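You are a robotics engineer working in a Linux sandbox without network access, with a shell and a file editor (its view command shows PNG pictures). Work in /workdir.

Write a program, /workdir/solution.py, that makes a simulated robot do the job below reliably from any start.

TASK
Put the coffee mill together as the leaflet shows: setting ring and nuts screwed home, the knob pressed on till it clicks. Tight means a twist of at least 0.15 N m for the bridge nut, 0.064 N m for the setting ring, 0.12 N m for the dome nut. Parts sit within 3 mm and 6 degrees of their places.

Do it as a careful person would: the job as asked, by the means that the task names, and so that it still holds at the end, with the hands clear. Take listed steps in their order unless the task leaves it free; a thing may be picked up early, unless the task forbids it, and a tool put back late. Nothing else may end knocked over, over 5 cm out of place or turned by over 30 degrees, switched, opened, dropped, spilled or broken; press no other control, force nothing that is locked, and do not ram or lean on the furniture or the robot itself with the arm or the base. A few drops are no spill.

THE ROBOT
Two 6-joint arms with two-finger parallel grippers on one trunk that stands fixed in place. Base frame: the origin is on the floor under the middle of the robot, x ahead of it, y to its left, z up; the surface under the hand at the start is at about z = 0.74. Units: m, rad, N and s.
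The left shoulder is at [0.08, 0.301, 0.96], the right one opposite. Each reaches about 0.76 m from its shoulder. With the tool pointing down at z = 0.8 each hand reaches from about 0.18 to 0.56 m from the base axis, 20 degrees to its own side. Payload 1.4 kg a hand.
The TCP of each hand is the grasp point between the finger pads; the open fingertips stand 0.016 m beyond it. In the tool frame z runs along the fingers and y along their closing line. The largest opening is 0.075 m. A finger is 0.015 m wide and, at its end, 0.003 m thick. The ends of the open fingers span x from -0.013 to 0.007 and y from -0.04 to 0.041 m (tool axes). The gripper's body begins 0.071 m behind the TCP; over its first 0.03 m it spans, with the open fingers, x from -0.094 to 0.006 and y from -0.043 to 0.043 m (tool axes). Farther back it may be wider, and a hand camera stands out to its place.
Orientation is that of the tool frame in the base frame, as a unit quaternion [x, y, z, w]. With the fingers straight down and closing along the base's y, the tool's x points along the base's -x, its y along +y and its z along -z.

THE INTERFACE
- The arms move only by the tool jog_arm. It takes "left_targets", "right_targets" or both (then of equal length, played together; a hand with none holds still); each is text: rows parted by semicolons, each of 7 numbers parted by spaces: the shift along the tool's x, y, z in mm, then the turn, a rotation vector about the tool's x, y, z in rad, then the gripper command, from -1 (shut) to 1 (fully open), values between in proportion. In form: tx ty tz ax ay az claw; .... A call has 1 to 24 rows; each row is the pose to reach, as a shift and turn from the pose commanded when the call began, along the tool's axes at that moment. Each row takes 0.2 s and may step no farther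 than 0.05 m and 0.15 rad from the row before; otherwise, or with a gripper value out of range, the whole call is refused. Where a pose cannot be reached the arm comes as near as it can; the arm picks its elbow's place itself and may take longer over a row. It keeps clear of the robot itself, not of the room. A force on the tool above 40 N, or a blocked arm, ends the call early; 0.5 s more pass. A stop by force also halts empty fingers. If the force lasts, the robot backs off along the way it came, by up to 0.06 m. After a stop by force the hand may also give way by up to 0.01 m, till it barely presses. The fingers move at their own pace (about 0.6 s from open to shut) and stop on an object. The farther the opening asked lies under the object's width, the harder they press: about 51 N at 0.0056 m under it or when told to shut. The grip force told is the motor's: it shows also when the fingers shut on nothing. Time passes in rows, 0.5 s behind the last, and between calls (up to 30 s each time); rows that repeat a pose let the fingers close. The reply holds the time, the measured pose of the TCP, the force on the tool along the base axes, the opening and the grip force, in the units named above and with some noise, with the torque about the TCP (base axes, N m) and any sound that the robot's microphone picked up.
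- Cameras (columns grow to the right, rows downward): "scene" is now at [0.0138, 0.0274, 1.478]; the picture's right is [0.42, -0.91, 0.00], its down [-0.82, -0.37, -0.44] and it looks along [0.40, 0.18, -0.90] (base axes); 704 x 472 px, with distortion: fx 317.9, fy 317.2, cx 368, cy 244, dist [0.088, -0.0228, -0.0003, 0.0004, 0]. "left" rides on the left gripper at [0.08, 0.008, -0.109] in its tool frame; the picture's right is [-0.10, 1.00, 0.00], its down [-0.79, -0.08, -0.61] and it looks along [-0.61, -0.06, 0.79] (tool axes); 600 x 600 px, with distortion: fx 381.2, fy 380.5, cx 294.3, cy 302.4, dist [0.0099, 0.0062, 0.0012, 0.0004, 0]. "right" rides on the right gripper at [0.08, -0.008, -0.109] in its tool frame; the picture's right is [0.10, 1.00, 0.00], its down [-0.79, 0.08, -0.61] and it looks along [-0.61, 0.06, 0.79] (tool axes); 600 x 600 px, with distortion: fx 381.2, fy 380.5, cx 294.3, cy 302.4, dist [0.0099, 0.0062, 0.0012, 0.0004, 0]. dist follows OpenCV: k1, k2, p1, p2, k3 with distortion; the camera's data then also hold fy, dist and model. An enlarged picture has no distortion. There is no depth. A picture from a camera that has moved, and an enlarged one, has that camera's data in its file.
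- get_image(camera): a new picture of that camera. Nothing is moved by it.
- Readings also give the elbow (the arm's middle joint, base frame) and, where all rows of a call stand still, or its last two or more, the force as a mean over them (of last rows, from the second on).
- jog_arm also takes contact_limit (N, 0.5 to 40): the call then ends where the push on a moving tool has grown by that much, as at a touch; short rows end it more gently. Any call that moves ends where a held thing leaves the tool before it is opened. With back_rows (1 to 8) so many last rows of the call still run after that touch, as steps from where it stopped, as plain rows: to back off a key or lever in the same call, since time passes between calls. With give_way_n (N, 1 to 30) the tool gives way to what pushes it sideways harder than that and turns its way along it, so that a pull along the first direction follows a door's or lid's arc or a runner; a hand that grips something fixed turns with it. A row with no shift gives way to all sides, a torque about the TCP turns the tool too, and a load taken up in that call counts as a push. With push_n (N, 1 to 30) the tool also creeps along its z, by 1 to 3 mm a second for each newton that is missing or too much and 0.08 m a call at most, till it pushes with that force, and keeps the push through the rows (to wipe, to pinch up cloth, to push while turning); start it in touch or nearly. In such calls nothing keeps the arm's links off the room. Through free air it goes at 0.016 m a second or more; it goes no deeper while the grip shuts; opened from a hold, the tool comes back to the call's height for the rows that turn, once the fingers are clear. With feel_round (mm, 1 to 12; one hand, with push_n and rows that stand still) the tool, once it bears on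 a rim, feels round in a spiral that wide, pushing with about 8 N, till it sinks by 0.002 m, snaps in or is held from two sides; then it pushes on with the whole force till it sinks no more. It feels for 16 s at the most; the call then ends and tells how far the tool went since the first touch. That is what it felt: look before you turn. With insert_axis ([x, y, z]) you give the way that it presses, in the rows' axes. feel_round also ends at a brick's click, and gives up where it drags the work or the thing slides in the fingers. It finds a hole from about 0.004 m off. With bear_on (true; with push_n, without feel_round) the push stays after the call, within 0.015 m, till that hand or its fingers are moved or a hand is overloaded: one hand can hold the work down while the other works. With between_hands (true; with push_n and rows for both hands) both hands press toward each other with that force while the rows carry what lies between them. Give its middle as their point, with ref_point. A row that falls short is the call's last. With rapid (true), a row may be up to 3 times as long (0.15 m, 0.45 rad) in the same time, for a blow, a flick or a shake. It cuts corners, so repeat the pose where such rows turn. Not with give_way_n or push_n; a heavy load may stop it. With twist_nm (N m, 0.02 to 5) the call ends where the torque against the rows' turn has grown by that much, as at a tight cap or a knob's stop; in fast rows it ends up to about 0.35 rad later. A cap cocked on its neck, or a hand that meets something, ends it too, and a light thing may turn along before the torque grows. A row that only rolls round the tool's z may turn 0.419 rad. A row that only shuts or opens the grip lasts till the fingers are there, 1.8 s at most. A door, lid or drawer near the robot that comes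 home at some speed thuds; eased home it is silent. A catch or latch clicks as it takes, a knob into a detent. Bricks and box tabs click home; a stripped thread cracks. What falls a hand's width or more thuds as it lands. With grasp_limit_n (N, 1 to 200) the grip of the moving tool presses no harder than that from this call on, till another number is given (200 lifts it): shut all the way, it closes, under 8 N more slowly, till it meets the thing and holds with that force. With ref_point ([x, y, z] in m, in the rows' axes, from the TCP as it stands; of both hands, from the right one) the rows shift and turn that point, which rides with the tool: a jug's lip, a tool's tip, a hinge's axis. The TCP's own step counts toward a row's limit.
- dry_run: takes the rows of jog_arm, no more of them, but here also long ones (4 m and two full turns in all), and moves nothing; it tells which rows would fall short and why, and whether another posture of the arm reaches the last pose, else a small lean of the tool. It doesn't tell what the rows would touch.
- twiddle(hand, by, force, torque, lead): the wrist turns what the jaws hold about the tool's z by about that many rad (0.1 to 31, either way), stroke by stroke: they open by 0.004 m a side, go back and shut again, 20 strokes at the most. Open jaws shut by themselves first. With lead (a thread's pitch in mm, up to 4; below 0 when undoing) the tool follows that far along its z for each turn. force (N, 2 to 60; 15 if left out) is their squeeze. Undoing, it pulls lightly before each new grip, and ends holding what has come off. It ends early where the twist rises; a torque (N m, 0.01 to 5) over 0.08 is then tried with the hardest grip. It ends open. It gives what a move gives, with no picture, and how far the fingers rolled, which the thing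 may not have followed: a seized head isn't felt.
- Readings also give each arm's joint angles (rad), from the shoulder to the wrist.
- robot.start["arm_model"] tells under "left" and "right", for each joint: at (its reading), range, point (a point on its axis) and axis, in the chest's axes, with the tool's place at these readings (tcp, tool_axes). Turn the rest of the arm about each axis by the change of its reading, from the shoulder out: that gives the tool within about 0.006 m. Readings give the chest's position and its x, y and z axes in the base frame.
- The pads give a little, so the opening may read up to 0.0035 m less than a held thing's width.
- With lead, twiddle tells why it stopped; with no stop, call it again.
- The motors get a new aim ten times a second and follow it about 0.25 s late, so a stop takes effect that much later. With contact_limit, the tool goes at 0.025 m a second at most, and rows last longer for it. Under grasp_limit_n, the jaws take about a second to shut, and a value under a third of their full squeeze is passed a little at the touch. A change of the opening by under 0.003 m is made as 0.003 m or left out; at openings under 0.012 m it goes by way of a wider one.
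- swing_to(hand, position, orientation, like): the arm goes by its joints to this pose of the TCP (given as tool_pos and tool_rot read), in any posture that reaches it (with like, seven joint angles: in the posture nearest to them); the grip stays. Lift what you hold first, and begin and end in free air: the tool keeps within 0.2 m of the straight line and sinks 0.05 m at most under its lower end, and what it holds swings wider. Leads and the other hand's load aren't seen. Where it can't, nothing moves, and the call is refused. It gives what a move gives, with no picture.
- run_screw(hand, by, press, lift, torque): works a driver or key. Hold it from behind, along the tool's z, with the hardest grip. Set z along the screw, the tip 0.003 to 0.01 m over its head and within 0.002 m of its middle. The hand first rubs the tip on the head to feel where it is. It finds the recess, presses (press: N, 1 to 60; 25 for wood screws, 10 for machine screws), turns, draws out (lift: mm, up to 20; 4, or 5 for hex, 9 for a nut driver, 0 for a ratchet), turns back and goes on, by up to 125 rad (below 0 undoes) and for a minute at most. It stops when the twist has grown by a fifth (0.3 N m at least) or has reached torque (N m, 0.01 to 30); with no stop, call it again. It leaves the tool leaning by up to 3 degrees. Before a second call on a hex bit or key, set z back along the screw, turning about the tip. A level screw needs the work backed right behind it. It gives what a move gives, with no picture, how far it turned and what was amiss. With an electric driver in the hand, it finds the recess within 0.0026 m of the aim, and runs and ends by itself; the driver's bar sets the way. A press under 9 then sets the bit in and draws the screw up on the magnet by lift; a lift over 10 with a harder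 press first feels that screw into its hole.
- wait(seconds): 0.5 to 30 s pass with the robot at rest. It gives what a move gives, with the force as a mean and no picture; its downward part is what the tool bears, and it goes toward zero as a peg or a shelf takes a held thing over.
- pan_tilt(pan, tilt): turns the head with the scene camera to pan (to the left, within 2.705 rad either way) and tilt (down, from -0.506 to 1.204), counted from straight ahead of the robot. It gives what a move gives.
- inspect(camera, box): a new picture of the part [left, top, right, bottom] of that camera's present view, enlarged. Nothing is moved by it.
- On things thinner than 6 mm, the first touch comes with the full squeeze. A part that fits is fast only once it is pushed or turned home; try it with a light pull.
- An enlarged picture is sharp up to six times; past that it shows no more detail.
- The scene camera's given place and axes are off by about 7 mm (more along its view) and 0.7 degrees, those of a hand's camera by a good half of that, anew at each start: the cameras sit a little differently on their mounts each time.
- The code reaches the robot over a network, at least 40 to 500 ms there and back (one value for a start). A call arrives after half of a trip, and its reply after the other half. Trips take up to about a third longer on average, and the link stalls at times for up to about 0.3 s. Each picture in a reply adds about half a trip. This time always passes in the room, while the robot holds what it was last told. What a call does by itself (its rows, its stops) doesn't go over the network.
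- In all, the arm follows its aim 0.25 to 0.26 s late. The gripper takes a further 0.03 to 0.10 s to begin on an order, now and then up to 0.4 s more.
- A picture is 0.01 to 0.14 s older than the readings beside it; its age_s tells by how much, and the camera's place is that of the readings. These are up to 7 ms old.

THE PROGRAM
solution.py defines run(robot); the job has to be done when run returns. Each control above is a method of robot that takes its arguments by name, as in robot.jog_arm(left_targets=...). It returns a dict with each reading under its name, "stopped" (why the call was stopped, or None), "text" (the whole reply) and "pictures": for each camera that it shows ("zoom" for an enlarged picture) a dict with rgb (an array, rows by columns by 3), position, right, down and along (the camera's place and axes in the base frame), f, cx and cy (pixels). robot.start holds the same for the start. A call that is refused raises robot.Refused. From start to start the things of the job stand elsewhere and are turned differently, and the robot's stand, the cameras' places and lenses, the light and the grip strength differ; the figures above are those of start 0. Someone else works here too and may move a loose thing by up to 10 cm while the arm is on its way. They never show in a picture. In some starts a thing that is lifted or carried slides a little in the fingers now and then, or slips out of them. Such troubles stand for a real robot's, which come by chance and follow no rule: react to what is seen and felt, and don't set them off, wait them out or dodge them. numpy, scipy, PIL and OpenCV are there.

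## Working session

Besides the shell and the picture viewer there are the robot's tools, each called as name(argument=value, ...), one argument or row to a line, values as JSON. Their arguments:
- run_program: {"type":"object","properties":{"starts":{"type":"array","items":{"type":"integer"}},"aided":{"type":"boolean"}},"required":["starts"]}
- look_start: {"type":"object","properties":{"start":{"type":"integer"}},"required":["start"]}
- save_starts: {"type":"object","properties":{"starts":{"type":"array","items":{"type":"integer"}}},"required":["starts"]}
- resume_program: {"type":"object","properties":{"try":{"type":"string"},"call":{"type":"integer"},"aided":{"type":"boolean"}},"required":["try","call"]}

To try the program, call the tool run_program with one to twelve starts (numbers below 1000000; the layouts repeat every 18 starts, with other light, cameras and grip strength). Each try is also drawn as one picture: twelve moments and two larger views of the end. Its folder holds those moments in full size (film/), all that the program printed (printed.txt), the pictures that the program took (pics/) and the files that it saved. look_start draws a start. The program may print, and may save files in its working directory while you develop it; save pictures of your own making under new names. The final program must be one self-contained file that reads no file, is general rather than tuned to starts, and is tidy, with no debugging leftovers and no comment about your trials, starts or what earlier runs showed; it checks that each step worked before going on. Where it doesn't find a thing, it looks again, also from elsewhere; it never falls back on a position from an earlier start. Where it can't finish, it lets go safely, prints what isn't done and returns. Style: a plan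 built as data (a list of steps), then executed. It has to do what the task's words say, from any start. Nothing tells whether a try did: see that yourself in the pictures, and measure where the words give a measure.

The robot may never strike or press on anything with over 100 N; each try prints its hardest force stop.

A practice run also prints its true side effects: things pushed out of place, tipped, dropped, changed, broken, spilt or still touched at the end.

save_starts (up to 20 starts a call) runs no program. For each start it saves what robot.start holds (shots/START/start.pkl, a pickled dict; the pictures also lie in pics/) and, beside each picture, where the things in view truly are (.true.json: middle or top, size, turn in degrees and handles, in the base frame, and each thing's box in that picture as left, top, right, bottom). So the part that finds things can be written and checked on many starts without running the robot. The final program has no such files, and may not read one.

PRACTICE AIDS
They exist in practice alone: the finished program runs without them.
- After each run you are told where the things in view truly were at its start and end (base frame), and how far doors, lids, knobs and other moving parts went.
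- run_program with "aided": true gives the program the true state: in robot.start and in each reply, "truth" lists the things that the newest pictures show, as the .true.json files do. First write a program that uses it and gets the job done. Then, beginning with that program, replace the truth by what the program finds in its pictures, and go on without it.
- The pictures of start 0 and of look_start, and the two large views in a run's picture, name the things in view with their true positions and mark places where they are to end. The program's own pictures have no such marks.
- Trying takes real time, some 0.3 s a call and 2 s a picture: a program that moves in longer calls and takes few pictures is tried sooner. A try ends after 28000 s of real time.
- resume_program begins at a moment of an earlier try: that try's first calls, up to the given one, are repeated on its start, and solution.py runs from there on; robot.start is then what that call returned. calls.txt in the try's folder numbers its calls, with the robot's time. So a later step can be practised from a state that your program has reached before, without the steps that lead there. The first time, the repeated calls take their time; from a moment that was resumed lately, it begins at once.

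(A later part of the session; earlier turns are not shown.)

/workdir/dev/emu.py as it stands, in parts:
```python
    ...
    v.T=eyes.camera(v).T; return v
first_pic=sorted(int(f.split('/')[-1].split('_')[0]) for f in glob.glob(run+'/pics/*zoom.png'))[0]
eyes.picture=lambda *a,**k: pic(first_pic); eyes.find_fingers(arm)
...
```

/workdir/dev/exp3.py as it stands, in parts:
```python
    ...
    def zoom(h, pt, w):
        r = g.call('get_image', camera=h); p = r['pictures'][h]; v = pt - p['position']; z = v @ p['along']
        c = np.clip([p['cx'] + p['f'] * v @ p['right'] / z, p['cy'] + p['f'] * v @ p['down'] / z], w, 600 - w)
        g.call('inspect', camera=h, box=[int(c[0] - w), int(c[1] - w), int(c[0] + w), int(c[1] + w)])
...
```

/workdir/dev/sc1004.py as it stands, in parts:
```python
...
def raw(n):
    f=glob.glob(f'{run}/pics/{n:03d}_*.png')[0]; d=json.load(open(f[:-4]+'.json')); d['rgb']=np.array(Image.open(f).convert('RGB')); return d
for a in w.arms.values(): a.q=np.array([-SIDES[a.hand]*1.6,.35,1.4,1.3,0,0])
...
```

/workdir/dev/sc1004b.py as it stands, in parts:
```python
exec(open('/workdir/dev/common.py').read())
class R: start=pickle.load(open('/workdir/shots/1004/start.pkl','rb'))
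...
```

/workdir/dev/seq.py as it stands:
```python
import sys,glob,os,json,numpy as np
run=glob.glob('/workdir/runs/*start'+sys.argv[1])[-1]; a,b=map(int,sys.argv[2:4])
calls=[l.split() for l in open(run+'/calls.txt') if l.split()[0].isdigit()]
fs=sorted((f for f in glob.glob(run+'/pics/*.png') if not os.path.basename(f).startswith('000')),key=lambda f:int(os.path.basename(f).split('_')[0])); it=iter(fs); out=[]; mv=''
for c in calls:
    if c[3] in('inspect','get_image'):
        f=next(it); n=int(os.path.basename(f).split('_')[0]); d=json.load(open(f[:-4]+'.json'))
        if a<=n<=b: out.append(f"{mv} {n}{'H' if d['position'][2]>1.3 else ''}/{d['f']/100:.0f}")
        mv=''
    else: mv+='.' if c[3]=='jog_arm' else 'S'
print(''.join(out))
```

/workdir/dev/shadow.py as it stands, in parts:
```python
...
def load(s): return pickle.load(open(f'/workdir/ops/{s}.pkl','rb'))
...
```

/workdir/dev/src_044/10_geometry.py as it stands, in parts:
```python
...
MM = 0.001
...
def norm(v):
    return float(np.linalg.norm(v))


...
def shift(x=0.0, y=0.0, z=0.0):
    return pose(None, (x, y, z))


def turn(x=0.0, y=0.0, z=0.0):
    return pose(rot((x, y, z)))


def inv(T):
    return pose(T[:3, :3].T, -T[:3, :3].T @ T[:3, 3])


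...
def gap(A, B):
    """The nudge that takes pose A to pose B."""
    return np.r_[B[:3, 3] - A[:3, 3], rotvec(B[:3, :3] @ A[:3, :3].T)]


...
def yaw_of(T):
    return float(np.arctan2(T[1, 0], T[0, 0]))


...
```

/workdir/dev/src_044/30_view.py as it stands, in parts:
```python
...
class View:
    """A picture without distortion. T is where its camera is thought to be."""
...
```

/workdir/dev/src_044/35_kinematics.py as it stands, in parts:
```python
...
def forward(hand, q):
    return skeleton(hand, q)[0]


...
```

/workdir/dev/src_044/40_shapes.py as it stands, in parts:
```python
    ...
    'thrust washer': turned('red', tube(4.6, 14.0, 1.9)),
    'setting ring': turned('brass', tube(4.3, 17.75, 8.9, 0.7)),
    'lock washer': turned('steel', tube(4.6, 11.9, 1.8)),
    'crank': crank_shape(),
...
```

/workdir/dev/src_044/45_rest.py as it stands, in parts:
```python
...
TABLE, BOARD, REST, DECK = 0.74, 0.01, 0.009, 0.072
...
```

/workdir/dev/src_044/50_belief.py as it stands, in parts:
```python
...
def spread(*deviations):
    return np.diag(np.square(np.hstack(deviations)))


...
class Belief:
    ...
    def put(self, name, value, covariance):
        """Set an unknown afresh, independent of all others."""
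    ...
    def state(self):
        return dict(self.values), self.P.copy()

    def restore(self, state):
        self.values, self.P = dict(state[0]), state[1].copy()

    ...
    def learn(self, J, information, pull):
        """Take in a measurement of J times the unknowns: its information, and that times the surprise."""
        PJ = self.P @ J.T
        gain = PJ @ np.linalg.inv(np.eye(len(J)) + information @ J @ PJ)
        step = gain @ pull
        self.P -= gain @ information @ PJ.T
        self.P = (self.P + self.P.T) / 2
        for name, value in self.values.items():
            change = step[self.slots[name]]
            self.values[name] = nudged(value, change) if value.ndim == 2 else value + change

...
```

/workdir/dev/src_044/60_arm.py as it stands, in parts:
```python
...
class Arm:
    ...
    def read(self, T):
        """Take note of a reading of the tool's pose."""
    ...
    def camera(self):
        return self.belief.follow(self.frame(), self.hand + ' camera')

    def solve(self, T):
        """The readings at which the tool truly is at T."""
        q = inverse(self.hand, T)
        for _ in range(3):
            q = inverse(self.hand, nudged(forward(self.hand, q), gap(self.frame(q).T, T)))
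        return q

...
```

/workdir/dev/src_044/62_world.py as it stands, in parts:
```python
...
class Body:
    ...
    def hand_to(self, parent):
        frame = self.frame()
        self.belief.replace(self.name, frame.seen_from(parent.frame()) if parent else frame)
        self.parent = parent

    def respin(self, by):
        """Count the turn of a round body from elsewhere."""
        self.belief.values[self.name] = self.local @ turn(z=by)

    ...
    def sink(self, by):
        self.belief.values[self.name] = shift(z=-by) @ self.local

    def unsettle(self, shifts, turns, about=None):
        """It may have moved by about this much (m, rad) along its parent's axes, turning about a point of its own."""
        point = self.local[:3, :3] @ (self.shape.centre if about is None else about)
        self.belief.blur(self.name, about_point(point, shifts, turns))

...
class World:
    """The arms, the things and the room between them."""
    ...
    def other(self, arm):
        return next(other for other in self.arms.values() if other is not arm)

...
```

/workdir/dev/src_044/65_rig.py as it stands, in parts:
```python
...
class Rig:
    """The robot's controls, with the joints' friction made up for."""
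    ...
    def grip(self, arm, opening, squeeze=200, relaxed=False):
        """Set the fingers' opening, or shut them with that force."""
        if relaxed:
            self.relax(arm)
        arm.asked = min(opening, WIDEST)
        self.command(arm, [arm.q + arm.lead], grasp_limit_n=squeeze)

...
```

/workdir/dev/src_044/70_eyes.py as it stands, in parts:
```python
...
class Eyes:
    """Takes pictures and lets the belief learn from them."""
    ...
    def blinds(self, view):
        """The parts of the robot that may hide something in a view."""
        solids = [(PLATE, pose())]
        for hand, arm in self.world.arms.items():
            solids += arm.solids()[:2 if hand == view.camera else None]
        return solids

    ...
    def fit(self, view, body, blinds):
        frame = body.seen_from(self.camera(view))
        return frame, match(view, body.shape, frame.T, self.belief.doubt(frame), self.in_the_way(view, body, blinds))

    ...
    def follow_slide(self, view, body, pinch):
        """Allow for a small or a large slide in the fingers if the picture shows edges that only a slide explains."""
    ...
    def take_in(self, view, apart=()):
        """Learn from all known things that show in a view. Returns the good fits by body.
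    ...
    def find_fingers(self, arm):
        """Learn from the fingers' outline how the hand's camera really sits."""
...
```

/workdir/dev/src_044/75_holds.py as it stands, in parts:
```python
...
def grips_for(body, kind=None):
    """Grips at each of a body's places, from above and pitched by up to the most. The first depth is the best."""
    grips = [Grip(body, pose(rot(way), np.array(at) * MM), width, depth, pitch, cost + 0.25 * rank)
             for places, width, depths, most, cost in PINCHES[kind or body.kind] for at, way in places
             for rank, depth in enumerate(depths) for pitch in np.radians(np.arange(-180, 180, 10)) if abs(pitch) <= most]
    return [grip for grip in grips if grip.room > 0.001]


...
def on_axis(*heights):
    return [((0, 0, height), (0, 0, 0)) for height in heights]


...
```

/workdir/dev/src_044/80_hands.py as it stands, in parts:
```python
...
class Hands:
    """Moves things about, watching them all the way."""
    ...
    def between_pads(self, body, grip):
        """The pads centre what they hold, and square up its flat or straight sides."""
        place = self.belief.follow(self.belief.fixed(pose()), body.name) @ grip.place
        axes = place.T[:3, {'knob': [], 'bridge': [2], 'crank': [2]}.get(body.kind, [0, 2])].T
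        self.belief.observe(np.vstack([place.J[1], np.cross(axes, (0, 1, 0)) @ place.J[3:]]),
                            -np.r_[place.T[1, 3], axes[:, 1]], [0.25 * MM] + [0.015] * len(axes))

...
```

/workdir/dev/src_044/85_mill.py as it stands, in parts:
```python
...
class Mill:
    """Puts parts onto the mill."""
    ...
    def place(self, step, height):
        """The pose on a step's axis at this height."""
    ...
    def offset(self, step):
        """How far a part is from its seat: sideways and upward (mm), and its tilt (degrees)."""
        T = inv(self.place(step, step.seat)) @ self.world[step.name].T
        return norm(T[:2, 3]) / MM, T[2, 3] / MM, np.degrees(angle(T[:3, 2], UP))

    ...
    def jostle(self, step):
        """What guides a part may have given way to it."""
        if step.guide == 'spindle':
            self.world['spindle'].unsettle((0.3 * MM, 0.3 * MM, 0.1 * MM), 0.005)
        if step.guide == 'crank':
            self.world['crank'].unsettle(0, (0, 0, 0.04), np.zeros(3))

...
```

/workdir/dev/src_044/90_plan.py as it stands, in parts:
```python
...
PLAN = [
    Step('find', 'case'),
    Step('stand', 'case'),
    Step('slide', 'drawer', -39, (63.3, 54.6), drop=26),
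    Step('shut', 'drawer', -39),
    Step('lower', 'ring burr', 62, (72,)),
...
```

View /tmp/m.png

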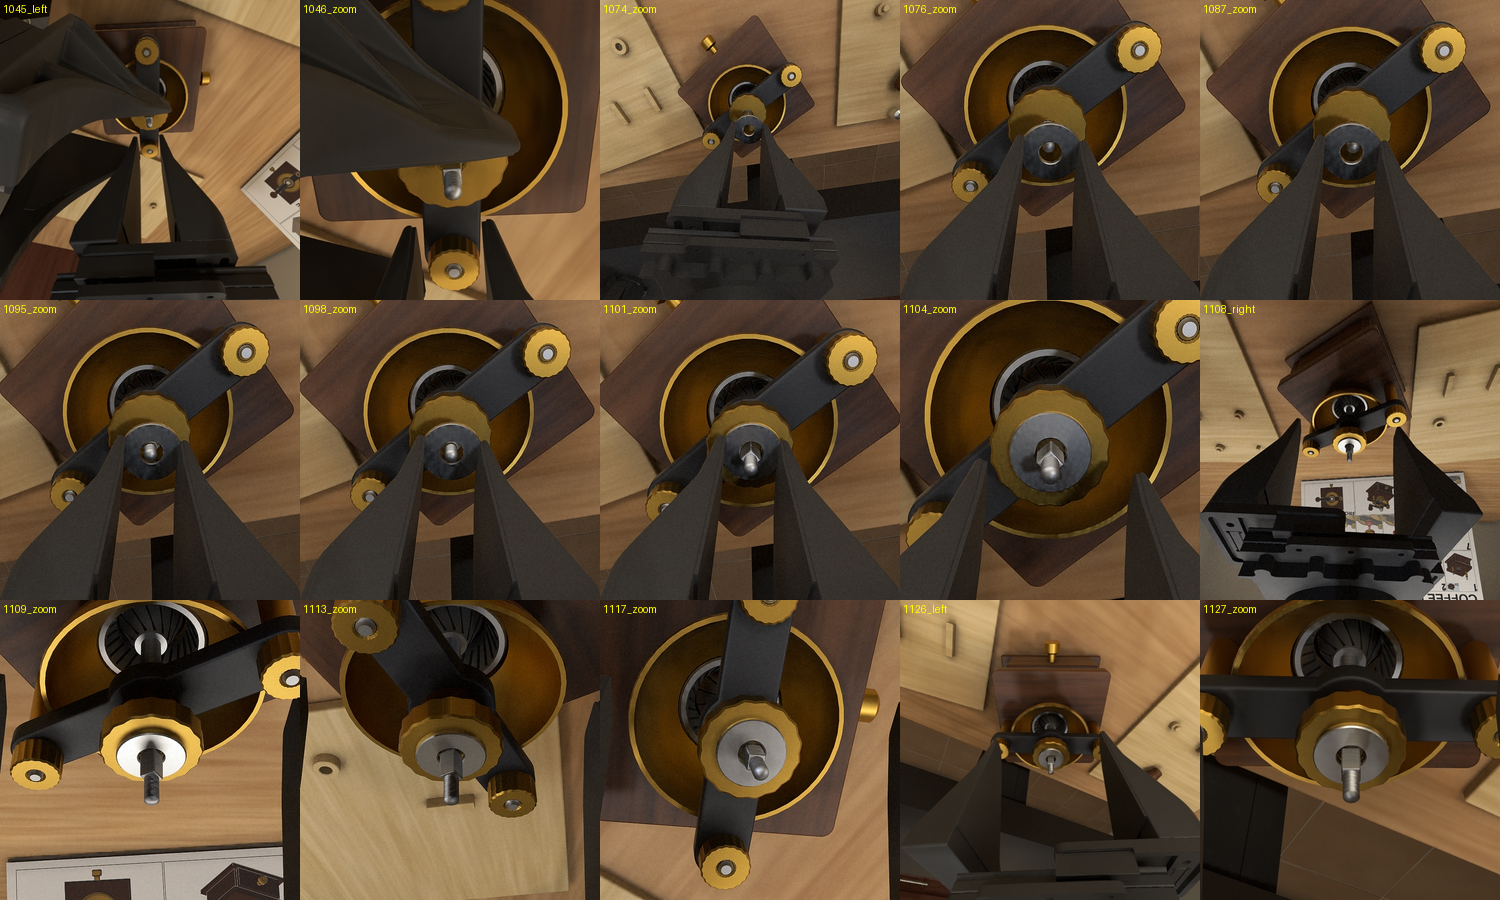

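```bash
cd /workdir && grep -n "def hidden" -A22 src/30_view.py; cat > dev/emu2.py <<'EOF'
# emulate the estimator on the pictures of an unaided run (lock washer)
exec(open('/workdir/dev/common.py').read())
from PIL import Image
run='/workdir/runs/044_start1015'
class R: start=pickle.load(open('/workdir/shots/1015/start.pkl','rb'))
w=World(R.start); rig=Rig(R,w); eyes=Eyes(rig); hands=Hands(rig,eyes); mill=Mill(hands)
L,Rr=w.arms['left'],w.arms['right']
PARK={'right':np.array([-1.6,.35,1.4,1.3,0,0]),'left':np.array([1.6,.35,1.4,1.3,0,0])}
def pic(n,cam='right'):
    f=glob.glob(f'{run}/pics/{n:03d}_*.png')[0]; d=json.load(open(f[:-4]+'.json')); d['rgb']=np.array(Image.open(f).convert('RGB')); v=View(d); v.camera=cam
    if cam!='scene':
        arm=w.arms[cam]; T=v.told@inv(arm.mount); arm.aim=T; arm.read(T); arm.lead*=0
        o=w.other(arm); o.q=PARK[o.hand]; o.aim=forward(o.hand,o.q); o.read(o.aim)
    v.T=eyes.camera(v).T; return v
zs=sorted(int(f.split('/')[-1].split('_')[0]) for f in glob.glob(run+'/pics/*zoom.png'))[:2]
for z,a in zip(zs,(L,Rr)):
    eyes.picture=lambda *k,**kw: pic(z,a.hand); eyes.find_fingers(a)
arm=Rr
case=w['case']; case.put(shift(.343,.028,TABLE)@turn(z=np.radians(120)),spread(1e-3,1e-3,2e-4,.003,.003,.01))
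RING=float(sys.argv[1]) if len(sys.argv)>1 else 0
for st in PLAN[4:13]: w[st.name].put(shift(st.x*MM,0,(st.seat+RING*(st.name=='setting ring'))*MM),spread(4e-4,4e-4,3e-4,.004,.004,.01),case)
b=w['lock washer']; b.put(shift(.409,-.158,.7591),spread(1e-3,1e-3,3e-4,.01,.01,.01)); st=PLAN[13]
g=grips_for(b); arm.opening=g[0].opening
def show(n,fits):
    print(n,{k.name[:6]:round(f.quality,2) for k,f in fits.items() if k.name in('lock washer','setting ring','spindle','bridge')},'washer',np.array(mill.offset(st)),'ring',np.array(mill.offset(PLAN[12])),'size',w.belief.values['lock washer size']*1e2,w.belief.values['setting ring size']*1e2)
for n in(1056,1057,1059,1062,1066): show(n,eyes.take_in(pic(n)))
T=arm.T; b.respin(yaw_of(inv(b.T)@T@inv(g[0].tool)))
best=min(((norm(gap(b.T@turn(z=h)@k.tool,T)*(100,100,100,1,1,1)),h,i) for i,k in enumerate(g) for h in (0,np.pi))); b.respin(best[1]); grip=g[best[2]]; print(best)
arm.read(forward('right',arm.solve(b.T@grip.tool))); arm.lead*=0; b.hand_to(arm); arm.load,arm.grip,arm.opening=b,grip,.0225
b.unsettle((.3e-3,1.5e-3,.3e-3),(.04,.012,.04),grip.place[:3,3]); hands.between_pads(b,grip)
for n in (1070,1074,1076,1080,1083,1087,1095,1098,1101):
    v=pic(n); eyes.follow_slide(v,b,grip.place[:3,3]); show(n,eyes.take_in(v))
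fall=np.clip(mill.offset(st)[1],0,6)*MM; mill.jostle(st)
b.hand_to(case); arm.load=None; arm.opening=grip.opening; b.sink(fall); b.unsettle((.7e-3,.7e-3,1.5e-3),.03)
mill.on_axis(st,1.5*MM)
def look(n,cam='right'):
    v=pic(n,cam); f=eyes.take_in(v); show(n,f); fit=eyes.fit(v,b,eyes.blinds(v))[1]; print('   fit',fit and (round(fit.quality,2),len(fit.trace.points),getattr(fit,'surprise',None)))
look(1104); arm.opening=.075
for n,play in((1108,1),(1112,3),(1116,6)):
    eyes.take_in(pic(n),[b]); mill.on_axis(st,play*MM); b.unsettle(.3*play*MM,.015*play); look(n+1)
EOF
python3 dev/emu2.py
```

```text
74:def hidden(points, solids, slack=0.0008):
75-    """Which points lie behind any of the solids (shape, pose), all in the camera's frame."""
76-    depth = np.linalg.norm(points, axis=1)
77-    rays = points / depth[:, None]
78-    out = np.zeros(len(points), bool)
79-    for shape, T in solids:
80-        centre = apply(T, shape.centre)
81-        ahead = rays @ centre
82-        near = np.flatnonzero(~out & (centre @ centre - ahead ** 2 < shape.radius ** 2)
83-                              & (depth > ahead - shape.radius))
84-        if not len(near):
85-            continue
86-        eye = -T[:3, :3].T @ T[:3, 3]
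87-        plane = ((shape.tris[:, 0] - eye) * shape.normals).sum(1)
88-        front = plane < 0
89-        a, b, c = (shape.tris[front] - eye).transpose(1, 0, 2)
90-        d = (rays[near] @ T[:3, :3]).astype(np.float32)
91-        inside = np.ones((len(near), len(a)), bool)
92-        for u, v in ((a, b), (b, c), (c, a)):
93-            inside &= d @ unit(np.cross(u, v)).T.astype(np.float32) <= 1e-7
94-        i, j = np.nonzero(inside)
95-        meet = plane[front][j] / np.minimum((d[i] * shape.normals[front][j]).sum(1), -1e-9)
96-        out[near[i[meet < depth[near[i]] - slack]]] = True
1056 {'lock w': 0.79} washer [ 197.35 -116.91    0.05] ring [0. 0. 0.] size [-0.28] [0.]
1057 {'lock w': 0.73} washer [ 197.36 -116.91    0.19] ring [0. 0. 0.] size [-0.46] [0.]
1059 {'lock w': 0.69} washer [ 197.37 -116.91    0.28] ring [0. 0. 0.] size [-0.73] [0.]
1062 {'lock w': 0.72} washer [ 197.34 -116.91    0.34] ring [0. 0. 0.] size [-0.3] [0.]
1066 {'lock w': 0.74} washer [ 197.31 -116.91    0.4 ] ring [0. 0. 0.] size [-0.11] [0.]
(0.3404724497719475, 0, 16)
1070 {'lock w': 0.7} washer [196.71 -92.24   5.3 ] ring [0. 0. 0.] size [-0.36] [0.]
1074 {'bridge': 0.64, 'settin': 0.56, 'lock w': 0.65, 'spindl': 0.62} washer [ 0.59 37.7   7.85] ring [ 0.21 -0.02  0.01] size [-1.11] [0.45]
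1076 {'bridge': 0.72, 'settin': 0.52, 'spindl': 0.71, 'lock w': 0.65} washer [ 0.63 25.61  7.03] ring [0.12 0.01 0.15] size [-1.28] [0.23]
1080 {'bridge': 0.73, 'settin': 0.53, 'spindl': 0.7, 'lock w': 0.67} washer [ 1.49 25.2   7.1 ] ring [0.16 0.02 0.19] size [-1.42] [0.08]
1083 {'bridge': 0.73, 'settin': 0.49, 'spindl': 0.65, 'lock w': 0.66} washer [ 1.2  25.11  6.89] ring [0.19 0.01 0.22] size [-1.43] [-0.05]
1087 {'bridge': 0.66, 'spindl': 0.42, 'lock w': 0.69} washer [ 1.37 25.48  6.75] ring [ 0.16 -0.    0.22] size [-1.45] [-0.03]
1095 {'bridge': 0.75, 'settin': 0.48, 'spindl': 0.65, 'lock w': 0.63} washer [ 0.44 16.01  6.63] ring [0.14 0.   0.25] size [-1.63] [-0.06]
1098 {'bridge': 0.75, 'settin': 0.52, 'spindl': 0.59, 'lock w': 0.65} washer [ 0.3  15.79  6.27] ring [0.13 0.   0.27] size [-1.69] [-0.07]
1101 {'bridge': 0.75, 'settin': 0.47, 'spindl': 0.55, 'lock w': 0.58} washer [1.41 5.29 6.54] ring [ 0.15 -0.03  0.3 ] size [-1.49] [-0.13]
1104 {'bridge': 0.8, 'settin': 0.53, 'spindl': 0.57, 'lock w': 0.72} washer [0.36 0.61 0.32] ring [ 0.09 -0.03  0.22] size [-0.58] [-0.11]
   fit (0.71, 216, 0.19377318419765474)
1109 {'bridge': 0.81, 'spindl': 0.69, 'settin': 0.64, 'lock w': 0.8} washer [0.06 0.62 1.34] ring [0.07 0.28 0.22] size [-0.42] [-0.36]
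   fit (0.71, 197, 0.07901841370244372)
1113 {'bridge': 0.8, 'spindl': 0.61, 'settin': 0.6, 'lock w': 0.78} washer [0.36 0.79 1.03] ring [0.08 0.28 0.18] size [-0.29] [-0.42]
   fit (0.78, 200, 0.042832278928881855)
1117 {'bridge': 0.67, 'settin': 0.54, 'spindl': 0.6, 'lock w': 0.79} washer [ 0.26 -0.01  3.44] ring [0.02 0.29 0.11] size [-0.22] [-0.38]
   fit (0.76, 183, 0.015611939897580297)
```

```bash
cd /workdir && grep -n "in_the_way\|seen_from(" src/*.py; cat >> dev/emu2.py <<'EOF'
print('--- same looks, by believed size')
base=w.belief.state()
for size in (0,-1,-1.5,-2,-2.5,-3):
    out=[]
    for n,cam in((1104,'right'),(1109,'right'),(1113,'right'),(1117,'right'),(1127,'left')):
        w.belief.restore(base); w.arms[cam].opening=.075 if n>1104 else grip.opening
        if n>1104: eyes.take_in(pic(n-1,cam),[b])
        w.belief.put('lock washer size',np.array([size/100]),spread(.005))
        b.put(shift(0,0,.136),spread(4e-4,4e-4,2e-3,.015,.015,.03),case)
        v=pic(n,cam); f=eyes.take_in(v).get(b); out.append(f and round(f.quality,2))
    print(size,out)
EOF
python3 dev/emu2.py | sed -n '/---/,$p'
```

```text
src/50_belief.py:15:    def seen_from(self, other):
src/62_world.py:19:    def seen_from(self, camera):
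src/62_world.py:21:        frame, size = self.frame().seen_from(camera), self.kind + ' size'
src/62_world.py:40:        self.belief.replace(self.name, frame.seen_from(parent.frame()) if parent else frame)
src/70_eyes.py:62:    def in_the_way(self, view, body, blinds):
src/70_eyes.py:67:        frame = body.seen_from(self.camera(view))
src/70_eyes.py:68:        return frame, match(view, body.shape, frame.T, self.belief.doubt(frame), self.in_the_way(view, body, blinds))
src/70_eyes.py:84:        stay, others = self.fit(view, body, blinds)[1], self.in_the_way(view, body, blinds)
src/70_eyes.py:100:        if not good or preference(view, body.shape, (over.T, stay.T), self.in_the_way(view, body, blinds), 0.6 * MM) < 0.15:
src/70_eyes.py:150:        frame = arm.frame().seen_from(arm.camera())
src/72_search.py:182:        others, axes = self.eyes.in_the_way(view, body, self.blinds), twice(view.T[:3, :3].T)
src/72_search.py:185:            frame = belief.fixed(rest.T).seen_from(camera)
src/72_search.py:218:        self.world.belief.learn(body.frame().seen_from(self.eyes.camera(self.view)).J, find.fit.information, find.fit.pull)
src/78_finder.py:30:                body.known = share_shown(view, body.shape, inv(view.T) @ body.T, self.eyes.in_the_way(view, body, blinds)) < 0.8
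src/78_finder.py:142:                                        eyes.in_the_way(view, case, eyes.blinds(view)), 2 * MM))
src/85_mill.py:66:        frame = body.frame().seen_from(self.world[step.guide].frame() @ shift(step.x * MM))
src/85_mill.py:146:            frame = body.frame().seen_from(self.case.frame())
--- same looks, by believed size
0 [0.73, 0.68, 0.79, 0.76, 0.81]
-1 [0.83, 0.84, 0.78, 0.78, 0.83]
-1.5 [None, 0.94, 0.76, 0.73, 0.83]
-2 [None, None, None, None, None]
-2.5 [None, None, None, None, None]
-3 [None, None, None, None, None]
```

```bash
cd /workdir && sed -n 175,222p src/72_search.py; sed -n 15,60p src/78_finder.py; sed -n 132,148p src/78_finder.py; for s in 1013 1014 1017 1018 1021 1022 1023; do echo "== $s"; cat runs/044_start$s/printed.txt; done
```

```text
            odd += 0.6 * max(fit.lopsided() - 0.15, 0) + 0.1 * sum(norm(middle - spot) < 0.02 for spot in body.missed_at)
            odd += 0.2 * (body.kind not in (*ON_RESTS, 'bush') and self.off_fixtures(middle) < 0.005)
        return (fit.merit() - odd) * shown * min(1.0, 0.25 + 5 * shape.radius + 1.6 * self.tint(shape, T))

    def best(self, body, pixels):
        """The best find of a body near any of the pixels."""
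        view, shape, belief, camera = self.view, body.shape, self.world.belief, self.eyes.camera(self.view)
        others, axes = self.eyes.in_the_way(view, body, self.blinds), twice(view.T[:3, :3].T)

        def fitted(rest, start, width):
            frame = belief.fixed(rest.T).seen_from(camera)
            fit = Fit(view, shape, start, frame.T, axes @ rest.doubt(0.02) @ axes.T + belief.doubt(frame), others, width)
            return Find(self.credit(body, fit, rest.odd, others), fit, rest)

        def refined(finds):
            best = max(finds, key=first, default=Find(0.0, None, None))
            if best.merit < 0.2:
                return best
            starts, width = likely_starts(view, best.fit.trace, axes @ best.rest.doubt(0.1 * shape.radius) @ axes.T / 6)
            return max([best] + [fitted(best.rest, start, width) for start in starts], key=first)

        rough = sorted((guess for pixel in pixels for guess in self.guesses(body, pixel, 0.8)[:1]), key=first, reverse=True)
        finds = [fitted(rest, inv(view.T) @ rest.T, width) for score, near, _ in rough[:3] if score > rough[0][0] - 0.15
                 for _, rest, width in self.guesses(body, view.project(near.middle), 0.25)[:6]]
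        best = refined(finds)
        if 0.2 < best.merit < 0.5 and body.kind not in (*FACING, 'case'):
            pixel = view.pixels(apply(best.fit.T, shape.centre))
            propped = self.guesses(body, pixel, 0.25, self.propped(best.rest, pixel))[:4]
            best = max(best, refined([fitted(rest, inv(view.T) @ rest.T, width) for _, rest, width in propped]), key=first)
        return best

    def find(self, body):
        """Look for a body all over the view. Learn its pose if it is there, and keep a doubtful find as a hint."""
        find = self.best(body, self.palette.likely_pixels(body))
        if find.merit > (0.36 if body.shape.radius > 0.04 else 0.45) + 0.05 * (self.view.camera != 'scene'):
            self.adopt(body, find)
            self.palette.cover([] if body.kind in BOARDS else [(body.shape, body.T)])
        elif find.merit > 0.25:
            body.hints.append((find.merit, find.rest.middle))

    def adopt(self, body, find):
        before = self.world.belief.values.get(body.name, pose())
        body.put(find.rest.T, find.rest.doubt(0.02))
        self.world.belief.learn(body.frame().seen_from(self.eyes.camera(self.view)).J, find.fit.information, find.fit.pull)
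        self.world.keep_above_floor(body)
        if body.kind == 'case':
            askew = yaw_of(inv(body.local) @ before)
            covered = any(other.parent is body for other in self.world.known())
class Finder:
    """Looks for things with the head, and with the hands where the head does not see them."""

    def __init__(self, rig, eyes):
        self.rig, self.eyes, self.world = rig, eyes, rig.world

    def missing(self):
        """The things that are not known, in the order in which they are best looked for."""
        return sorted((body for body in self.world.bodies.values() if not body.known), key=lambda body: -body.shape.radius)

    def search(self, view):
        """Learn from all that is known in a view, forget what should show in it and does not, and look for the rest."""
        fits, blinds = self.eyes.take_in(view), self.eyes.blinds(view)
        for body in self.world.known(*fits):
            if not body.parent and body.kind not in FACING:
                body.known = share_shown(view, body.shape, inv(view.T) @ body.T, self.eyes.in_the_way(view, body, blinds)) < 0.8
        search = Search(self.eyes, view)
        for body in self.missing():
            if body.kind not in FACING or body.kind in BOARDS and view.camera == 'scene':
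                search.find(body)

    def survey(self):
        """Look over the whole table with the head."""
        rig, eyes, leaflet = self.rig, self.eyes, self.world['leaflet']
        for arm in self.world.arms.values():
            rig.park(arm)
        rig.call('pan_tilt', pan=0.15, tilt=1.05)
        whole = eyes.picture('scene')
        if not (leaflet.known and eyes.measure(whole, leaflet, eyes.blinds(whole)).good):
            leaflet.known = False
            Search(eyes, whole).find(leaflet)
        self.search(eyes.mosaic(table_grid(0.02)))

    def view_of(self, arm, point, distance, azimuths=ALL_ROUND, slants=(0.1, 0.4, 0.65, 0.9)):
        """Move a hand so that its camera looks at a point from one of these sides. Returns its picture, or None."""
        world = self.world
        solids = [(body.shape, body.T) for body in world.known() if norm(apply(body.T, body.shape.centre) - point) > 0.03]
        cameras = [shift(*point) @ turn(z=azimuth) @ turn(y=slant) @ shift(z=distance) @ DOWN @ turn(z=roll - np.pi / 2)
                   for azimuth in azimuths for slant in slants for roll in (-0.4, 0, 0.4)]
        cameras = [T for T in cameras if not hidden(apply(inv(T), [point]), [(s, inv(T) @ at) for s, at in solids], 0.02)[0]]
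        if not cameras:
            return None
        grip = types.SimpleNamespace(tool=inv(arm.mount), opening=WIDEST, width=WIDEST, back=-0.02, cost=0.0)
        holds = Holds(world, arm, Station(cameras, 0 * UP), [grip], world.obstacles(arm, arms=False))
        if (at := holds.best()) is None:
            return None
        eyes, case, votes = self.eyes, self.world['case'], []
        for hand, askew in zip(['right', 'left'] * 3, (0.2, 0.2, 0.5, 0.5, 0.75, 0.75)):
            sides = yaw_of(case.T) + np.add.outer((-np.pi / 2, np.pi / 2), (-askew, askew)).ravel()
            view = self.view_of(self.world.arms[hand], apply(case.T, (0, 0, 0.04)), 0.26, sides, (0.65, 0.8, 0.95, 1.1))
            if view and case not in eyes.take_in(view):
                raise Lost(case, 'is not where it was')
            if view:
                view = eyes.picture(hand, apply(case.T, case.shape.corners))
                eyes.take_in(view)
                votes.append(preference(view, case.shape, [inv(view.T) @ case.T @ turn(z=half) for half in (0, np.pi)],
                                        eyes.in_the_way(view, case, eyes.blinds(view)), 2 * MM))
            if len(votes) > 1 and abs(sum(votes)) > 0.3:
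                return case.respin(np.pi * (sum(votes) < 0))
        raise Trouble('the case does not show its opening')
== 1013
The bridge nut 1 is tight, with 0.31 N m.
The bridge nut 2 is tight, with 0.35 N m.
The setting ring is tight, with 0.20 N m.
Trying again, as the lock washer is not seen on its seat.
The dome nut is tight, with 0.28 N m.
The mill is put together.
== 1014
Trying again, as the bridge nut 1 is not between the fingers.
The bridge nut 1 is tight, with 0.32 N m.
The bridge nut 2 is tight, with 0.26 N m.
The setting ring is tight, with 0.19 N m.
The dome nut is tight, with 0.22 N m.
The mill is put together.
== 1017
The bridge nut 1 is tight, with 0.28 N m.
The bridge nut 2 is tight, with 0.34 N m.
The setting ring is tight, with 0.24 N m.
The dome nut is tight, with 0.24 N m.
Trying again, as the pin of the crank is not seen.
The mill is put together.
== 1018
The bridge nut 1 is tight, with 0.40 N m.
The bridge nut 2 is tight, with 0.26 N m.
Trying again, as the setting ring has slipped out of the fingers.
The setting ring is tight, with 0.22 N m.
Trying again, as no way to bring the lock washer to its place.
The dome nut is tight, with 0.26 N m.
The mill is put together.
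== 1021
Trying again, as the bridge nut 1 has slipped out of the fingers.
The bridge nut 1 is tight, with 0.34 N m.
Trying again, as the bridge nut 2 has slipped out of the fingers.
The bridge nut 2 is tight, with 0.33 N m.
The setting ring is tight, with 0.24 N m.
Trying again, as the lock washer is not between the fingers.
The dome nut is tight, with 0.24 N m.
The mill is put together.
== 1022
Trying again, as the spindle has slipped out of the fingers.
The bridge nut 1 is tight, with 0.37 N m.
The bridge nut 2 is tight, with 0.27 N m.
The setting ring is tight, with 0.23 N m.
Trying again, as the left arm was stopped on its way.
The setting ring is tight, with 0.21 N m.
The dome nut is tight, with 0.25 N m.
The mill is put together.
== 1023
The bridge nut 1 is tight, with 0.30 N m.
The bridge nut 2 is tight, with 0.38 N m.
The setting ring is tight, with 0.26 N m.
Trying again, as the lock washer is not between the fingers.
The dome nut is tight, with 0.22 N m.
The mill is put together.
```

```bash
cd /workdir && head -5 runs/044_start1023/calls.txt; python3 dev/seq.py 1023 820 1150; python3 dev/seq.py 1021 1150 1500
```

```text
1 0.2 s inspect
2 0.4 s inspect
3 1.3 s swing_to
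4 6.3 s jog_arm
5 7.1 s swing_to
....... 821/8...... 829/8....... 837/8...... 844/8...... 851/8...... 858/8..... 865/8.................. 884/4 885/11..S..S... 897/4 898/11. 900/11. 902/11. 904/11....S...S 914H/3 915H/16 916H/16 917H/16 918H/16 919H/16 920H/16 921H/16 922H/16 923H/16 924H/16 925H/16 926H/16 927H/16 928H/16 929H/16 930H/16 931H/16 932H/16 933H/16 934H/16S.. 938/4 939/11. 941/11. 943/11. 945/11...... 952/11S. 955/4. 957/8. 959/8... 963/8.. 966/8.. 969/8.. 972/8.. 975/11S. 978/4 979/11S. 982/4. 984/8......S. 994/4 995/11. 997/11. 999/11. 1001/10... 1005/10S.. 1009/4. 1011/8.. 1014/8... 1018/8.... 1023/8.. 1026/8.. 1029/11S. 1032/4 1033/11. 1035/11. 1037/11... 1041/11... 1045/11S.. 1050/4. 1052/8... 1056/8.. 1059/8.. 1062/8.. 1065/11S..S.. 1072/4. 1074/4. 1076/4. 1078/4...S.. 1085/4. 1087/8..... 1093/8...... 1101/8..... 1107/8...... 1114/8..... 1120/8..... 1126/8...... 1133/8..... 1140/8..... 1146/8
....... 1151/8...... 1159/8..... 1165/8.......... 1176/4 1177/11..S..S.. 1188/4 1189/11. 1191/11. 1193/11.. 1196/11..........S..S 1211H/3 1212H/16 1213H/16 1214H/16 1215H/16 1216H/16 1217H/16 1218H/16 1219H/16 1220H/16 1221H/16 1222H/16 1223H/16 1224H/16 1225H/16 1226H/16 1227H/16 1228H/16 1229H/16 1230H/16 1231H/16S... 1236/4 1237/11. 1239/11. 1241/11. 1243/11..... 1249/11S. 1252/4.... 1257/4 1258/11S..S.. 1266/4 1267/11. 1269/11. 1271/11.. 1274/11.. 1277/11S.. 1281/4. 1283/8... 1287/8..... 1293/8.. 1296/8.. 1299/8.. 1302/11S. 1305/4. 1307/8......S..S. 1319/4 1320/10. 1322/10. 1324/10. 1326/9....... 1334/9S. 1337/4.... 1343/4 1344/10S..S.. 1351/4 1352/10. 1354/10. 1356/10. 1358/10....... 1366/10S.. 1370/4. 1372/8.. 1375/8.. 1378/8... 1382/8.. 1385/8.. 1388/10S..S.. 1395/4 1396/11S. 1399/4 1400/11. 1402/11. 1404/11....... 1412/11......... 1423/11S.. 1427/4.... 1432/4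 1433/11S..S.. 1440/4 1441/11. 1443/11. 1445/11.. 1448/11....... 1456/11S. 1459/4. 1461/8... 1465/8..... 1471/8.. 1474/8.. 1477/11S...S.. 1486/4. 1488/4.. 1491/4. 1493/4...S.. 1500/4
```

```bash
cd /workdir && python3 dev/mont.py 5 300 $(for n in 897 904 938 945 952; do ls runs/044_start1023/pics/${n}_*.png; done) $(for n in 1188 1196 1236 1243 1249; do ls runs/044_start1021/pics/${n}_*.png; done); python3 - <<'EOF'
exec(open('/workdir/dev/common.py').read())
for run,ns in (('1023',(897,898,900,902,904,938,939,941,943,945)),('1021',(1188,1189,1191,1193,1196,1236,1237,1239,1241,1243))):
    for n in ns:
        f=glob.glob(f'/workdir/runs/044_start{run}/pics/{n}_*.json')[0]; d=json.load(open(f)); print(run,n,np.array(d['position'])*1e3,np.array(d['along']))
EOF
sed -n 1,110p src/75_holds.py
```

```text
1023 897 [472.8  79.6 914.2] [-0.45 -0.38 -0.81]
1023 898 [472.8  79.6 914.3] [-0.45 -0.38 -0.81]
1023 900 [471.9  79.2 913.2] [-0.45 -0.38 -0.81]
1023 902 [470.5  78.3 897.1] [-0.45 -0.38 -0.81]
1023 904 [470.7  77.8 890.9] [-0.45 -0.39 -0.81]
1023 938 [363.7 -29.9 912.9] [ 0.37  0.47 -0.8 ]
1023 939 [363.7 -29.9 913. ] [ 0.37  0.47 -0.8 ]
1023 941 [359.6 -31.  904.9] [ 0.39  0.49 -0.78]
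1023 943 [358.5 -32.2 891.8] [ 0.39  0.49 -0.78]
1023 945 [358.2 -34.2 882.7] [ 0.39  0.51 -0.77]
1021 1188 [486.6  20.4 908.7] [ 0.18 -0.59 -0.78]
1021 1189 [486.5  20.5 908.8] [ 0.18 -0.59 -0.78]
1021 1191 [485.8  20.8 906.9] [ 0.18 -0.59 -0.79]
1021 1193 [486.5  20.8 889.6] [ 0.16 -0.59 -0.79]
1021 1196 [487.8  22.3 884. ] [ 0.16 -0.6  -0.79]
1021 1236 [ 575.4 -114.5  905.7] [-0.49  0.41 -0.77]
1021 1237 [ 575.4 -114.6  905.6] [-0.49  0.41 -0.77]
1021 1239 [ 572.  -114.5  899.9] [-0.5   0.39 -0.77]
1021 1241 [ 572.9 -114.2  890.5] [-0.49  0.4  -0.77]
1021 1243 [ 572.8 -116.4  881.3] [-0.49  0.41 -0.77]
# ---------------------------------------------------------------- ways to hold a thing

DOWN = pose(np.diag([-1.0, 1.0, -1.0]))


class Grip:
    """A way to pinch a body. The fingers close along the y axis of place and reach depth (mm) beyond it."""

    def __init__(self, body, place, width, depth, pitch, cost):
        self.place, self.width, self.misses = place, width * MM, 0
        self.tool = place @ turn(y=pitch) @ DOWN @ shift(z=depth * MM - TIP)
        self.opening = min(self.width + 0.014, WIDEST)
        points = apply(inv(self.tool), body.cloud)
        self.back = min(TIP - points[:, 2].min() + 0.022, 0.065)
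        self.room = min(finger_distance(points, self.opening).min(), *(box_distance(points, *box).min() / 3 for box in HOUSINGS))
        self.cost = cost + 2 * short_of(self.room, 0.005)


def short_of(value, enough):
    return np.maximum(1 - value / enough, 0) ** 2


def grips_for(body, kind=None):
    """Grips at each of a body's places, from above and pitched by up to the most. The first depth is the best."""
    grips = [Grip(body, pose(rot(way), np.array(at) * MM), width, depth, pitch, cost + 0.25 * rank)
             for places, width, depths, most, cost in PINCHES[kind or body.kind] for at, way in places
             for rank, depth in enumerate(depths) for pitch in np.radians(np.arange(-180, 180, 10)) if abs(pitch) <= most]
    return [grip for grip in grips if grip.room > 0.001]


def touch(pitch):
    """A way to rest the shut fingers on a spot with their lowest edge."""
    tool = turn(y=pitch) @ DOWN
    tips = apply(tool, hand_corners(0.0)[0])
    lowest = tips[tips[:, 2] < tips[:, 2].min() + 0.3 * MM].mean(0)
    return types.SimpleNamespace(tool=shift(*-lowest) @ tool, opening=0.0, width=0.0, back=0.025, cost=0.0)


def on_axis(*heights):
    return [((0, 0, height), (0, 0, 0)) for height in heights]


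def both_ways(*places):
    return [(at, rotvec(rot(way) @ rot((0, 0, half)))) for at, way in places for half in (0, np.pi)]


# Where each thing is pinched: places (point and turn), width and depths in mm, the most pitch, and a cost.
PINCHES = {
    'case': [(both_ways(*(((x, 0, 96), (0, 0, np.pi / 2)) for x in (-51, 51))), 11.6, (14,), 0.55, 0)],
    'drawer': [(both_ways(*(((x, -98.1, 37), (0, 0, 0)) for x in (-23, 23))), 7.2, (10,), 0.9, 0),
               (both_ways(*(((x, -52, 31), (0, 0, np.pi / 2)) for x in (-41.4, 41.4))), 4.8, (10,), 0.9, 0.5),
               (both_ways(((0, -2.4, 31), (0, 0, 0))), 4.8, (10,), 0.9, 0.5)],
    'before the drawer': [(both_ways(((0, -136.4, 24), (0, 0, 0))), 0.0, (6,), 0.9, 0)],
    'ring burr': [(on_axis(14.5), 43.8, (3.5,), 4, 0), (on_axis(12), 43.8, (5,), 4, 0.6)],
    'spindle': [(on_axis(76), 7.8, (14,), 4, 0), (on_axis(54), 7.8, (5, 3.5), 4, 0.3)],
    'funnel': [(both_ways(((0, 37.2, 30), (-0.535, 0, 0))), 3.0, (9,), 0.9, 0)],
    'bridge': [(both_ways(((0, 0, 4), (0, 0, 0))), 31.7, (6, 3), 0.9, 0)],
    'bush': [(on_axis(11), 21.8, (3.5, 1.5, -0.5), 4, 0)],
    'bridge nut': [(on_axis(6.5), 19.2, (4.8, 3, 1, -1), 4, 0)],
    'thrust washer': [(on_axis(1), 28.0, (3.5, 0.8), 0.9, 0)],
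    'setting ring': [(on_axis(5), 35.0, (3.5, 2, 0), 4, 0)],
    'lock washer': [(on_axis(1), 23.8, (3.0, 0.8), 0.9, 0)],
    'crank': [(both_ways(((0, 0, 6.5), (0, 0, 0))), 23.6, (3, 1), 0.9, 0)],
    'dome nut': [(on_axis(7.5), 17.2, (5, 3, 1, -1), 4, 0)],
    'knob': [(on_axis(22), 27.2, (7, 4), 4, 0)],
}


def levelled(T):
    """The pose turned about its own z until its y is level."""
    return T @ turn(z=np.arctan2(T[2, 1], T[2, 0])) if abs(T[2, 2]) < 0.9995 else T


def beyond(value, limit, scale):
    return (np.maximum(value - limit, 0) / scale) ** 2


class Station:
    """Where a body is taken up or let go: any of the poses will do, each at its cost. It comes or leaves along way (m).

    Fine work wants an upright tool, a view from above, and a bent elbow, since a stretched arm moves jerkily.
    Where only so many of the first poses are stable, a body that is let go in another drops into one of those."""

    def __init__(self, poses, way=UP * 0.03, cost=0.0, fine=False, stable=None):
        self.poses, self.way, self.cost, self.fine, self.stable = np.array(poses), way, cost, fine, stable


class Holds:
    """What it costs an arm to hold a body at a station, by pose and grip. Obstacles are heeded only when needed."""

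    def __init__(self, world, arm, station, grips, obstacles):
        self.world, self.arm, self.station, self.grips, self.obstacles = world, arm, station, grips, obstacles
        self.tools = station.poses[:, None] @ np.array([grip.tool for grip in grips])
        joints = np.array([inverse(arm.hand, shift(*way) @ self.tools) for way in (0 * UP, station.way)])
        room, elbow = leeway(joints).min(0), joints[..., 2].min(0)
        lean = np.arccos(np.clip(-self.tools[..., 2, 2], -1, 1))
        lowest = (self.tools[..., 2, :3] @ np.vstack(hand_corners(0.0)).T).min(-1) + self.tools[..., 2, 3]
        costs = np.add.outer(station.cost, [grip.cost for grip in grips]) + 0.8 * lean ** 2 + 2 * short_of(room, 0.25)
        costs += (8 if station.fine else 2) * short_of(elbow - LIMITS[2, 0], 1.0)
        if station.fine:
            sight = np.arccos(np.clip(-self.tools[..., 2, :3] @ SIGHT, -1, 1))
            costs += np.where(lean < 1, beyond(lean, 0.45, 0.1) + beyond(sight, 0.85, 0.1), np.inf)
        for T in arm.shunned:
            apart = inv(T) @ self.tools - pose()
            costs += 4 * short_of(np.linalg.norm(apart * (1, 1, 1, 4), axis=(-2, -1)), 1.5)
        self.costs = np.where((room > 0.01) & (lowest > TABLE), costs, np.inf)
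        self.checked = np.zeros(self.costs.shape, bool)

    def check(self, at):
        """Add to one hold what its lack of room costs. The others grow a little less promising."""
```

View /tmp/m.png

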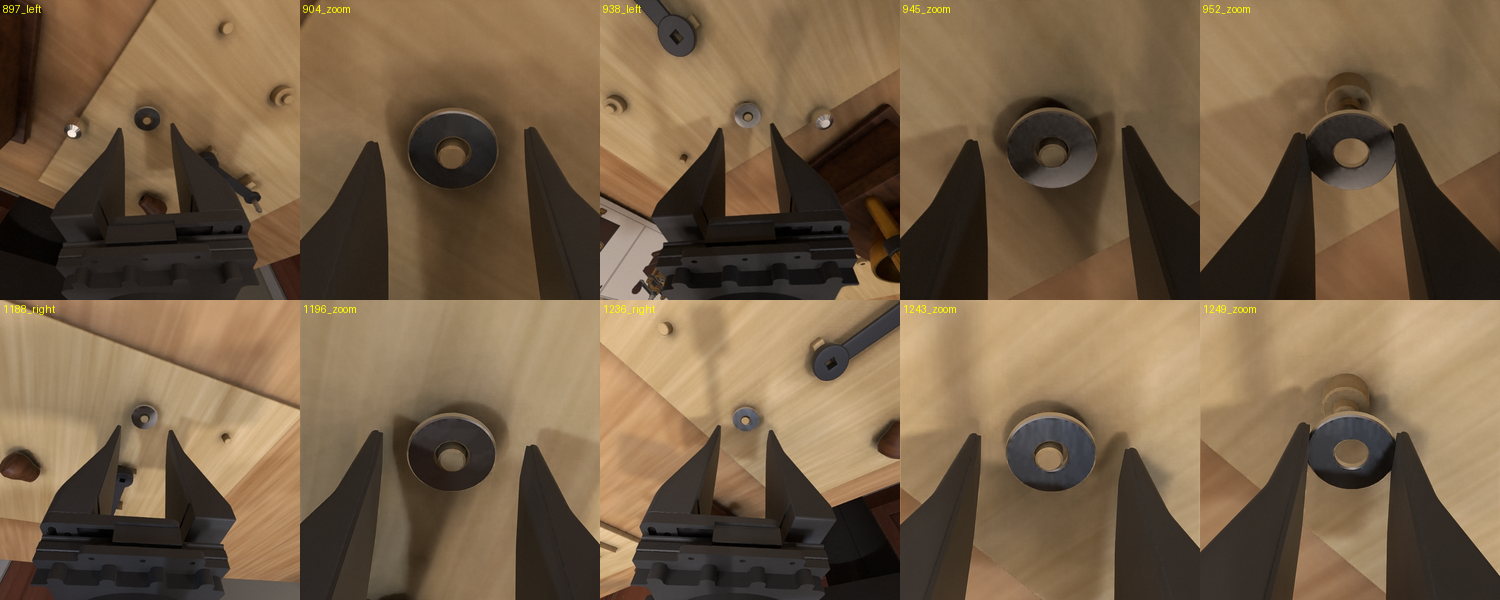

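```bash
cd /workdir && grep -H "between the fingers\|not seen on its seat" runs/03[0-9]_*/printed.txt runs/04[0-3]_*/printed.txt | cut -c1-140; ls runs | cut -c1-3 | uniq -c | tail -16; sed -n 45,85p src/40_shapes.py
```

```text
runs/031_start128/printed.txt:1371 FAILED 14 crank the crank is not between the fingers
runs/031_start132/printed.txt:1336 FAILED 14 crank the crank is not between the fingers
runs/036_start145/printed.txt:897 FAILED 10 bridge nut 2 the bridge nut 2 is not between the fingers
      6 027
      2 028
      2 029
      6 030
      8 031
      4 032
      2 033
      1 034
     10 035
     11 036
     12 037
     12 038
     12 039
      1 042
      1 043
     12 044


def turned(paint, profile):
    return Shape([(paint, profile)], turned=True)


SHAPES = {
    'case': case_shape(),
    'drawer': drawer_shape(),
    'ring burr': turned('steel', lathe([(15.0, 0), (21.8, 0), (21.8, 17.4), (21.3, 17.9), (18.7, 17.9), (15.0, 0)], 36)),
    'spindle': turned('steel', lathe([(0, 0), (4.0, 0), (4.0, 5.0), (13.5, 5.0), (13.5, 10.0), (6.7, 27.0), (3.9, 27.0),
                                      (3.9, 82.2), (3.1, 83.0), (3.1, 94.1), (2.4, 94.1), (2.4, 103.2), (0, 103.2)], 20)),
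    'funnel': turned('brass', lathe([(22.6, 0.3), (26.0, 0.3), (26.0, 8.5), (41.8, 35.8), (39.7, 35.8), (22.6, 8.7),
                                     (22.6, 0.3)], 44)),
    'bridge': bridge_shape(),
    'bush': turned('copper', lathe([(4.4, 0.2), (6.9, 0.2), (6.9, 6.2), (10.9, 6.2), (10.9, 14.0), (10.3, 14.8),
                                    (4.4, 14.8), (4.4, 0.2)])),
    'bridge nut': turned('brass', tube(3.5, 9.6, 10.9, 0.6)),
    'thrust washer': turned('red', tube(4.6, 14.0, 1.9)),
    'setting ring': turned('brass', tube(4.3, 17.75, 8.9, 0.7)),
    'lock washer': turned('steel', tube(4.6, 11.9, 1.8)),
    'crank': crank_shape(),
    'dome nut': turned('steel', lathe([(0, 9), (2.9, 9), (2.9, 0.6), (3.45, 0), (8.4, 0), (8.9, 0.6), (8.9, 8), (8.05, 13),
                                       (4.0, 15.8), (0, 15.8)])),
    'knob': turned('walnut', lathe([(0, 0.2), (8.4, 0.2), (9.0, 6.6), (13.5, 21.0), (13.8, 23.6), (11.5, 31.2),
                                    (5.8, 33.9), (0, 34.8)])),
    'left board': board_shape(lathe([(9, 9.6), (9, 20), (4.5, 20), (4.5, 9.6)], 16, (92, 8)),
                              block(28, 36, -84, -48, 9.6, 19), block(88, 96, -84, -48, 9.6, 19)),
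    'right board': board_shape(peg(-13.5, 92.5, (8, 9.6), (8, 19), (3.8, 19), (3.8, 23)),
                               peg(-92, 4.5, (8, 9.6), (8, 19), (3.8, 19), (3.8, 23)), peg(-92, 90, (3.5, 9.6), (3.5, 23)),
                               block(-18, -10, -10, 18, 9.6, 19), block(47, 55, -10, 18, 9.6, 24)),
    'leaflet': Shape([('paper', capped(*(np.array([(x, -96.5, 0), (x, 96.5, 0), (x, 50, 265)], float)
                                         for x in (-210, 210))))]),
}
NAMES = [name for kind in SHAPES for name in ((kind + ' 1', kind + ' 2') if kind == 'bridge nut' else (kind,))]
# What the heavier things weigh in the hand (kg), and where (mm).
MASSES = {'case': (0.45, (0, 0, 40)), 'drawer': (0.08, (0, -60, 15)), 'ring burr': (0.08, (0, 0, 8)), 'spindle': (0.08, (0, 0, 27)),
          'funnel': (0.08, (0, 0, 20)), 'bridge': (0.1, (0, 0, 4)), 'setting ring': (0.06, (0, 0, 4)),
          'crank': (0.05, (27, 0, 7))}
```

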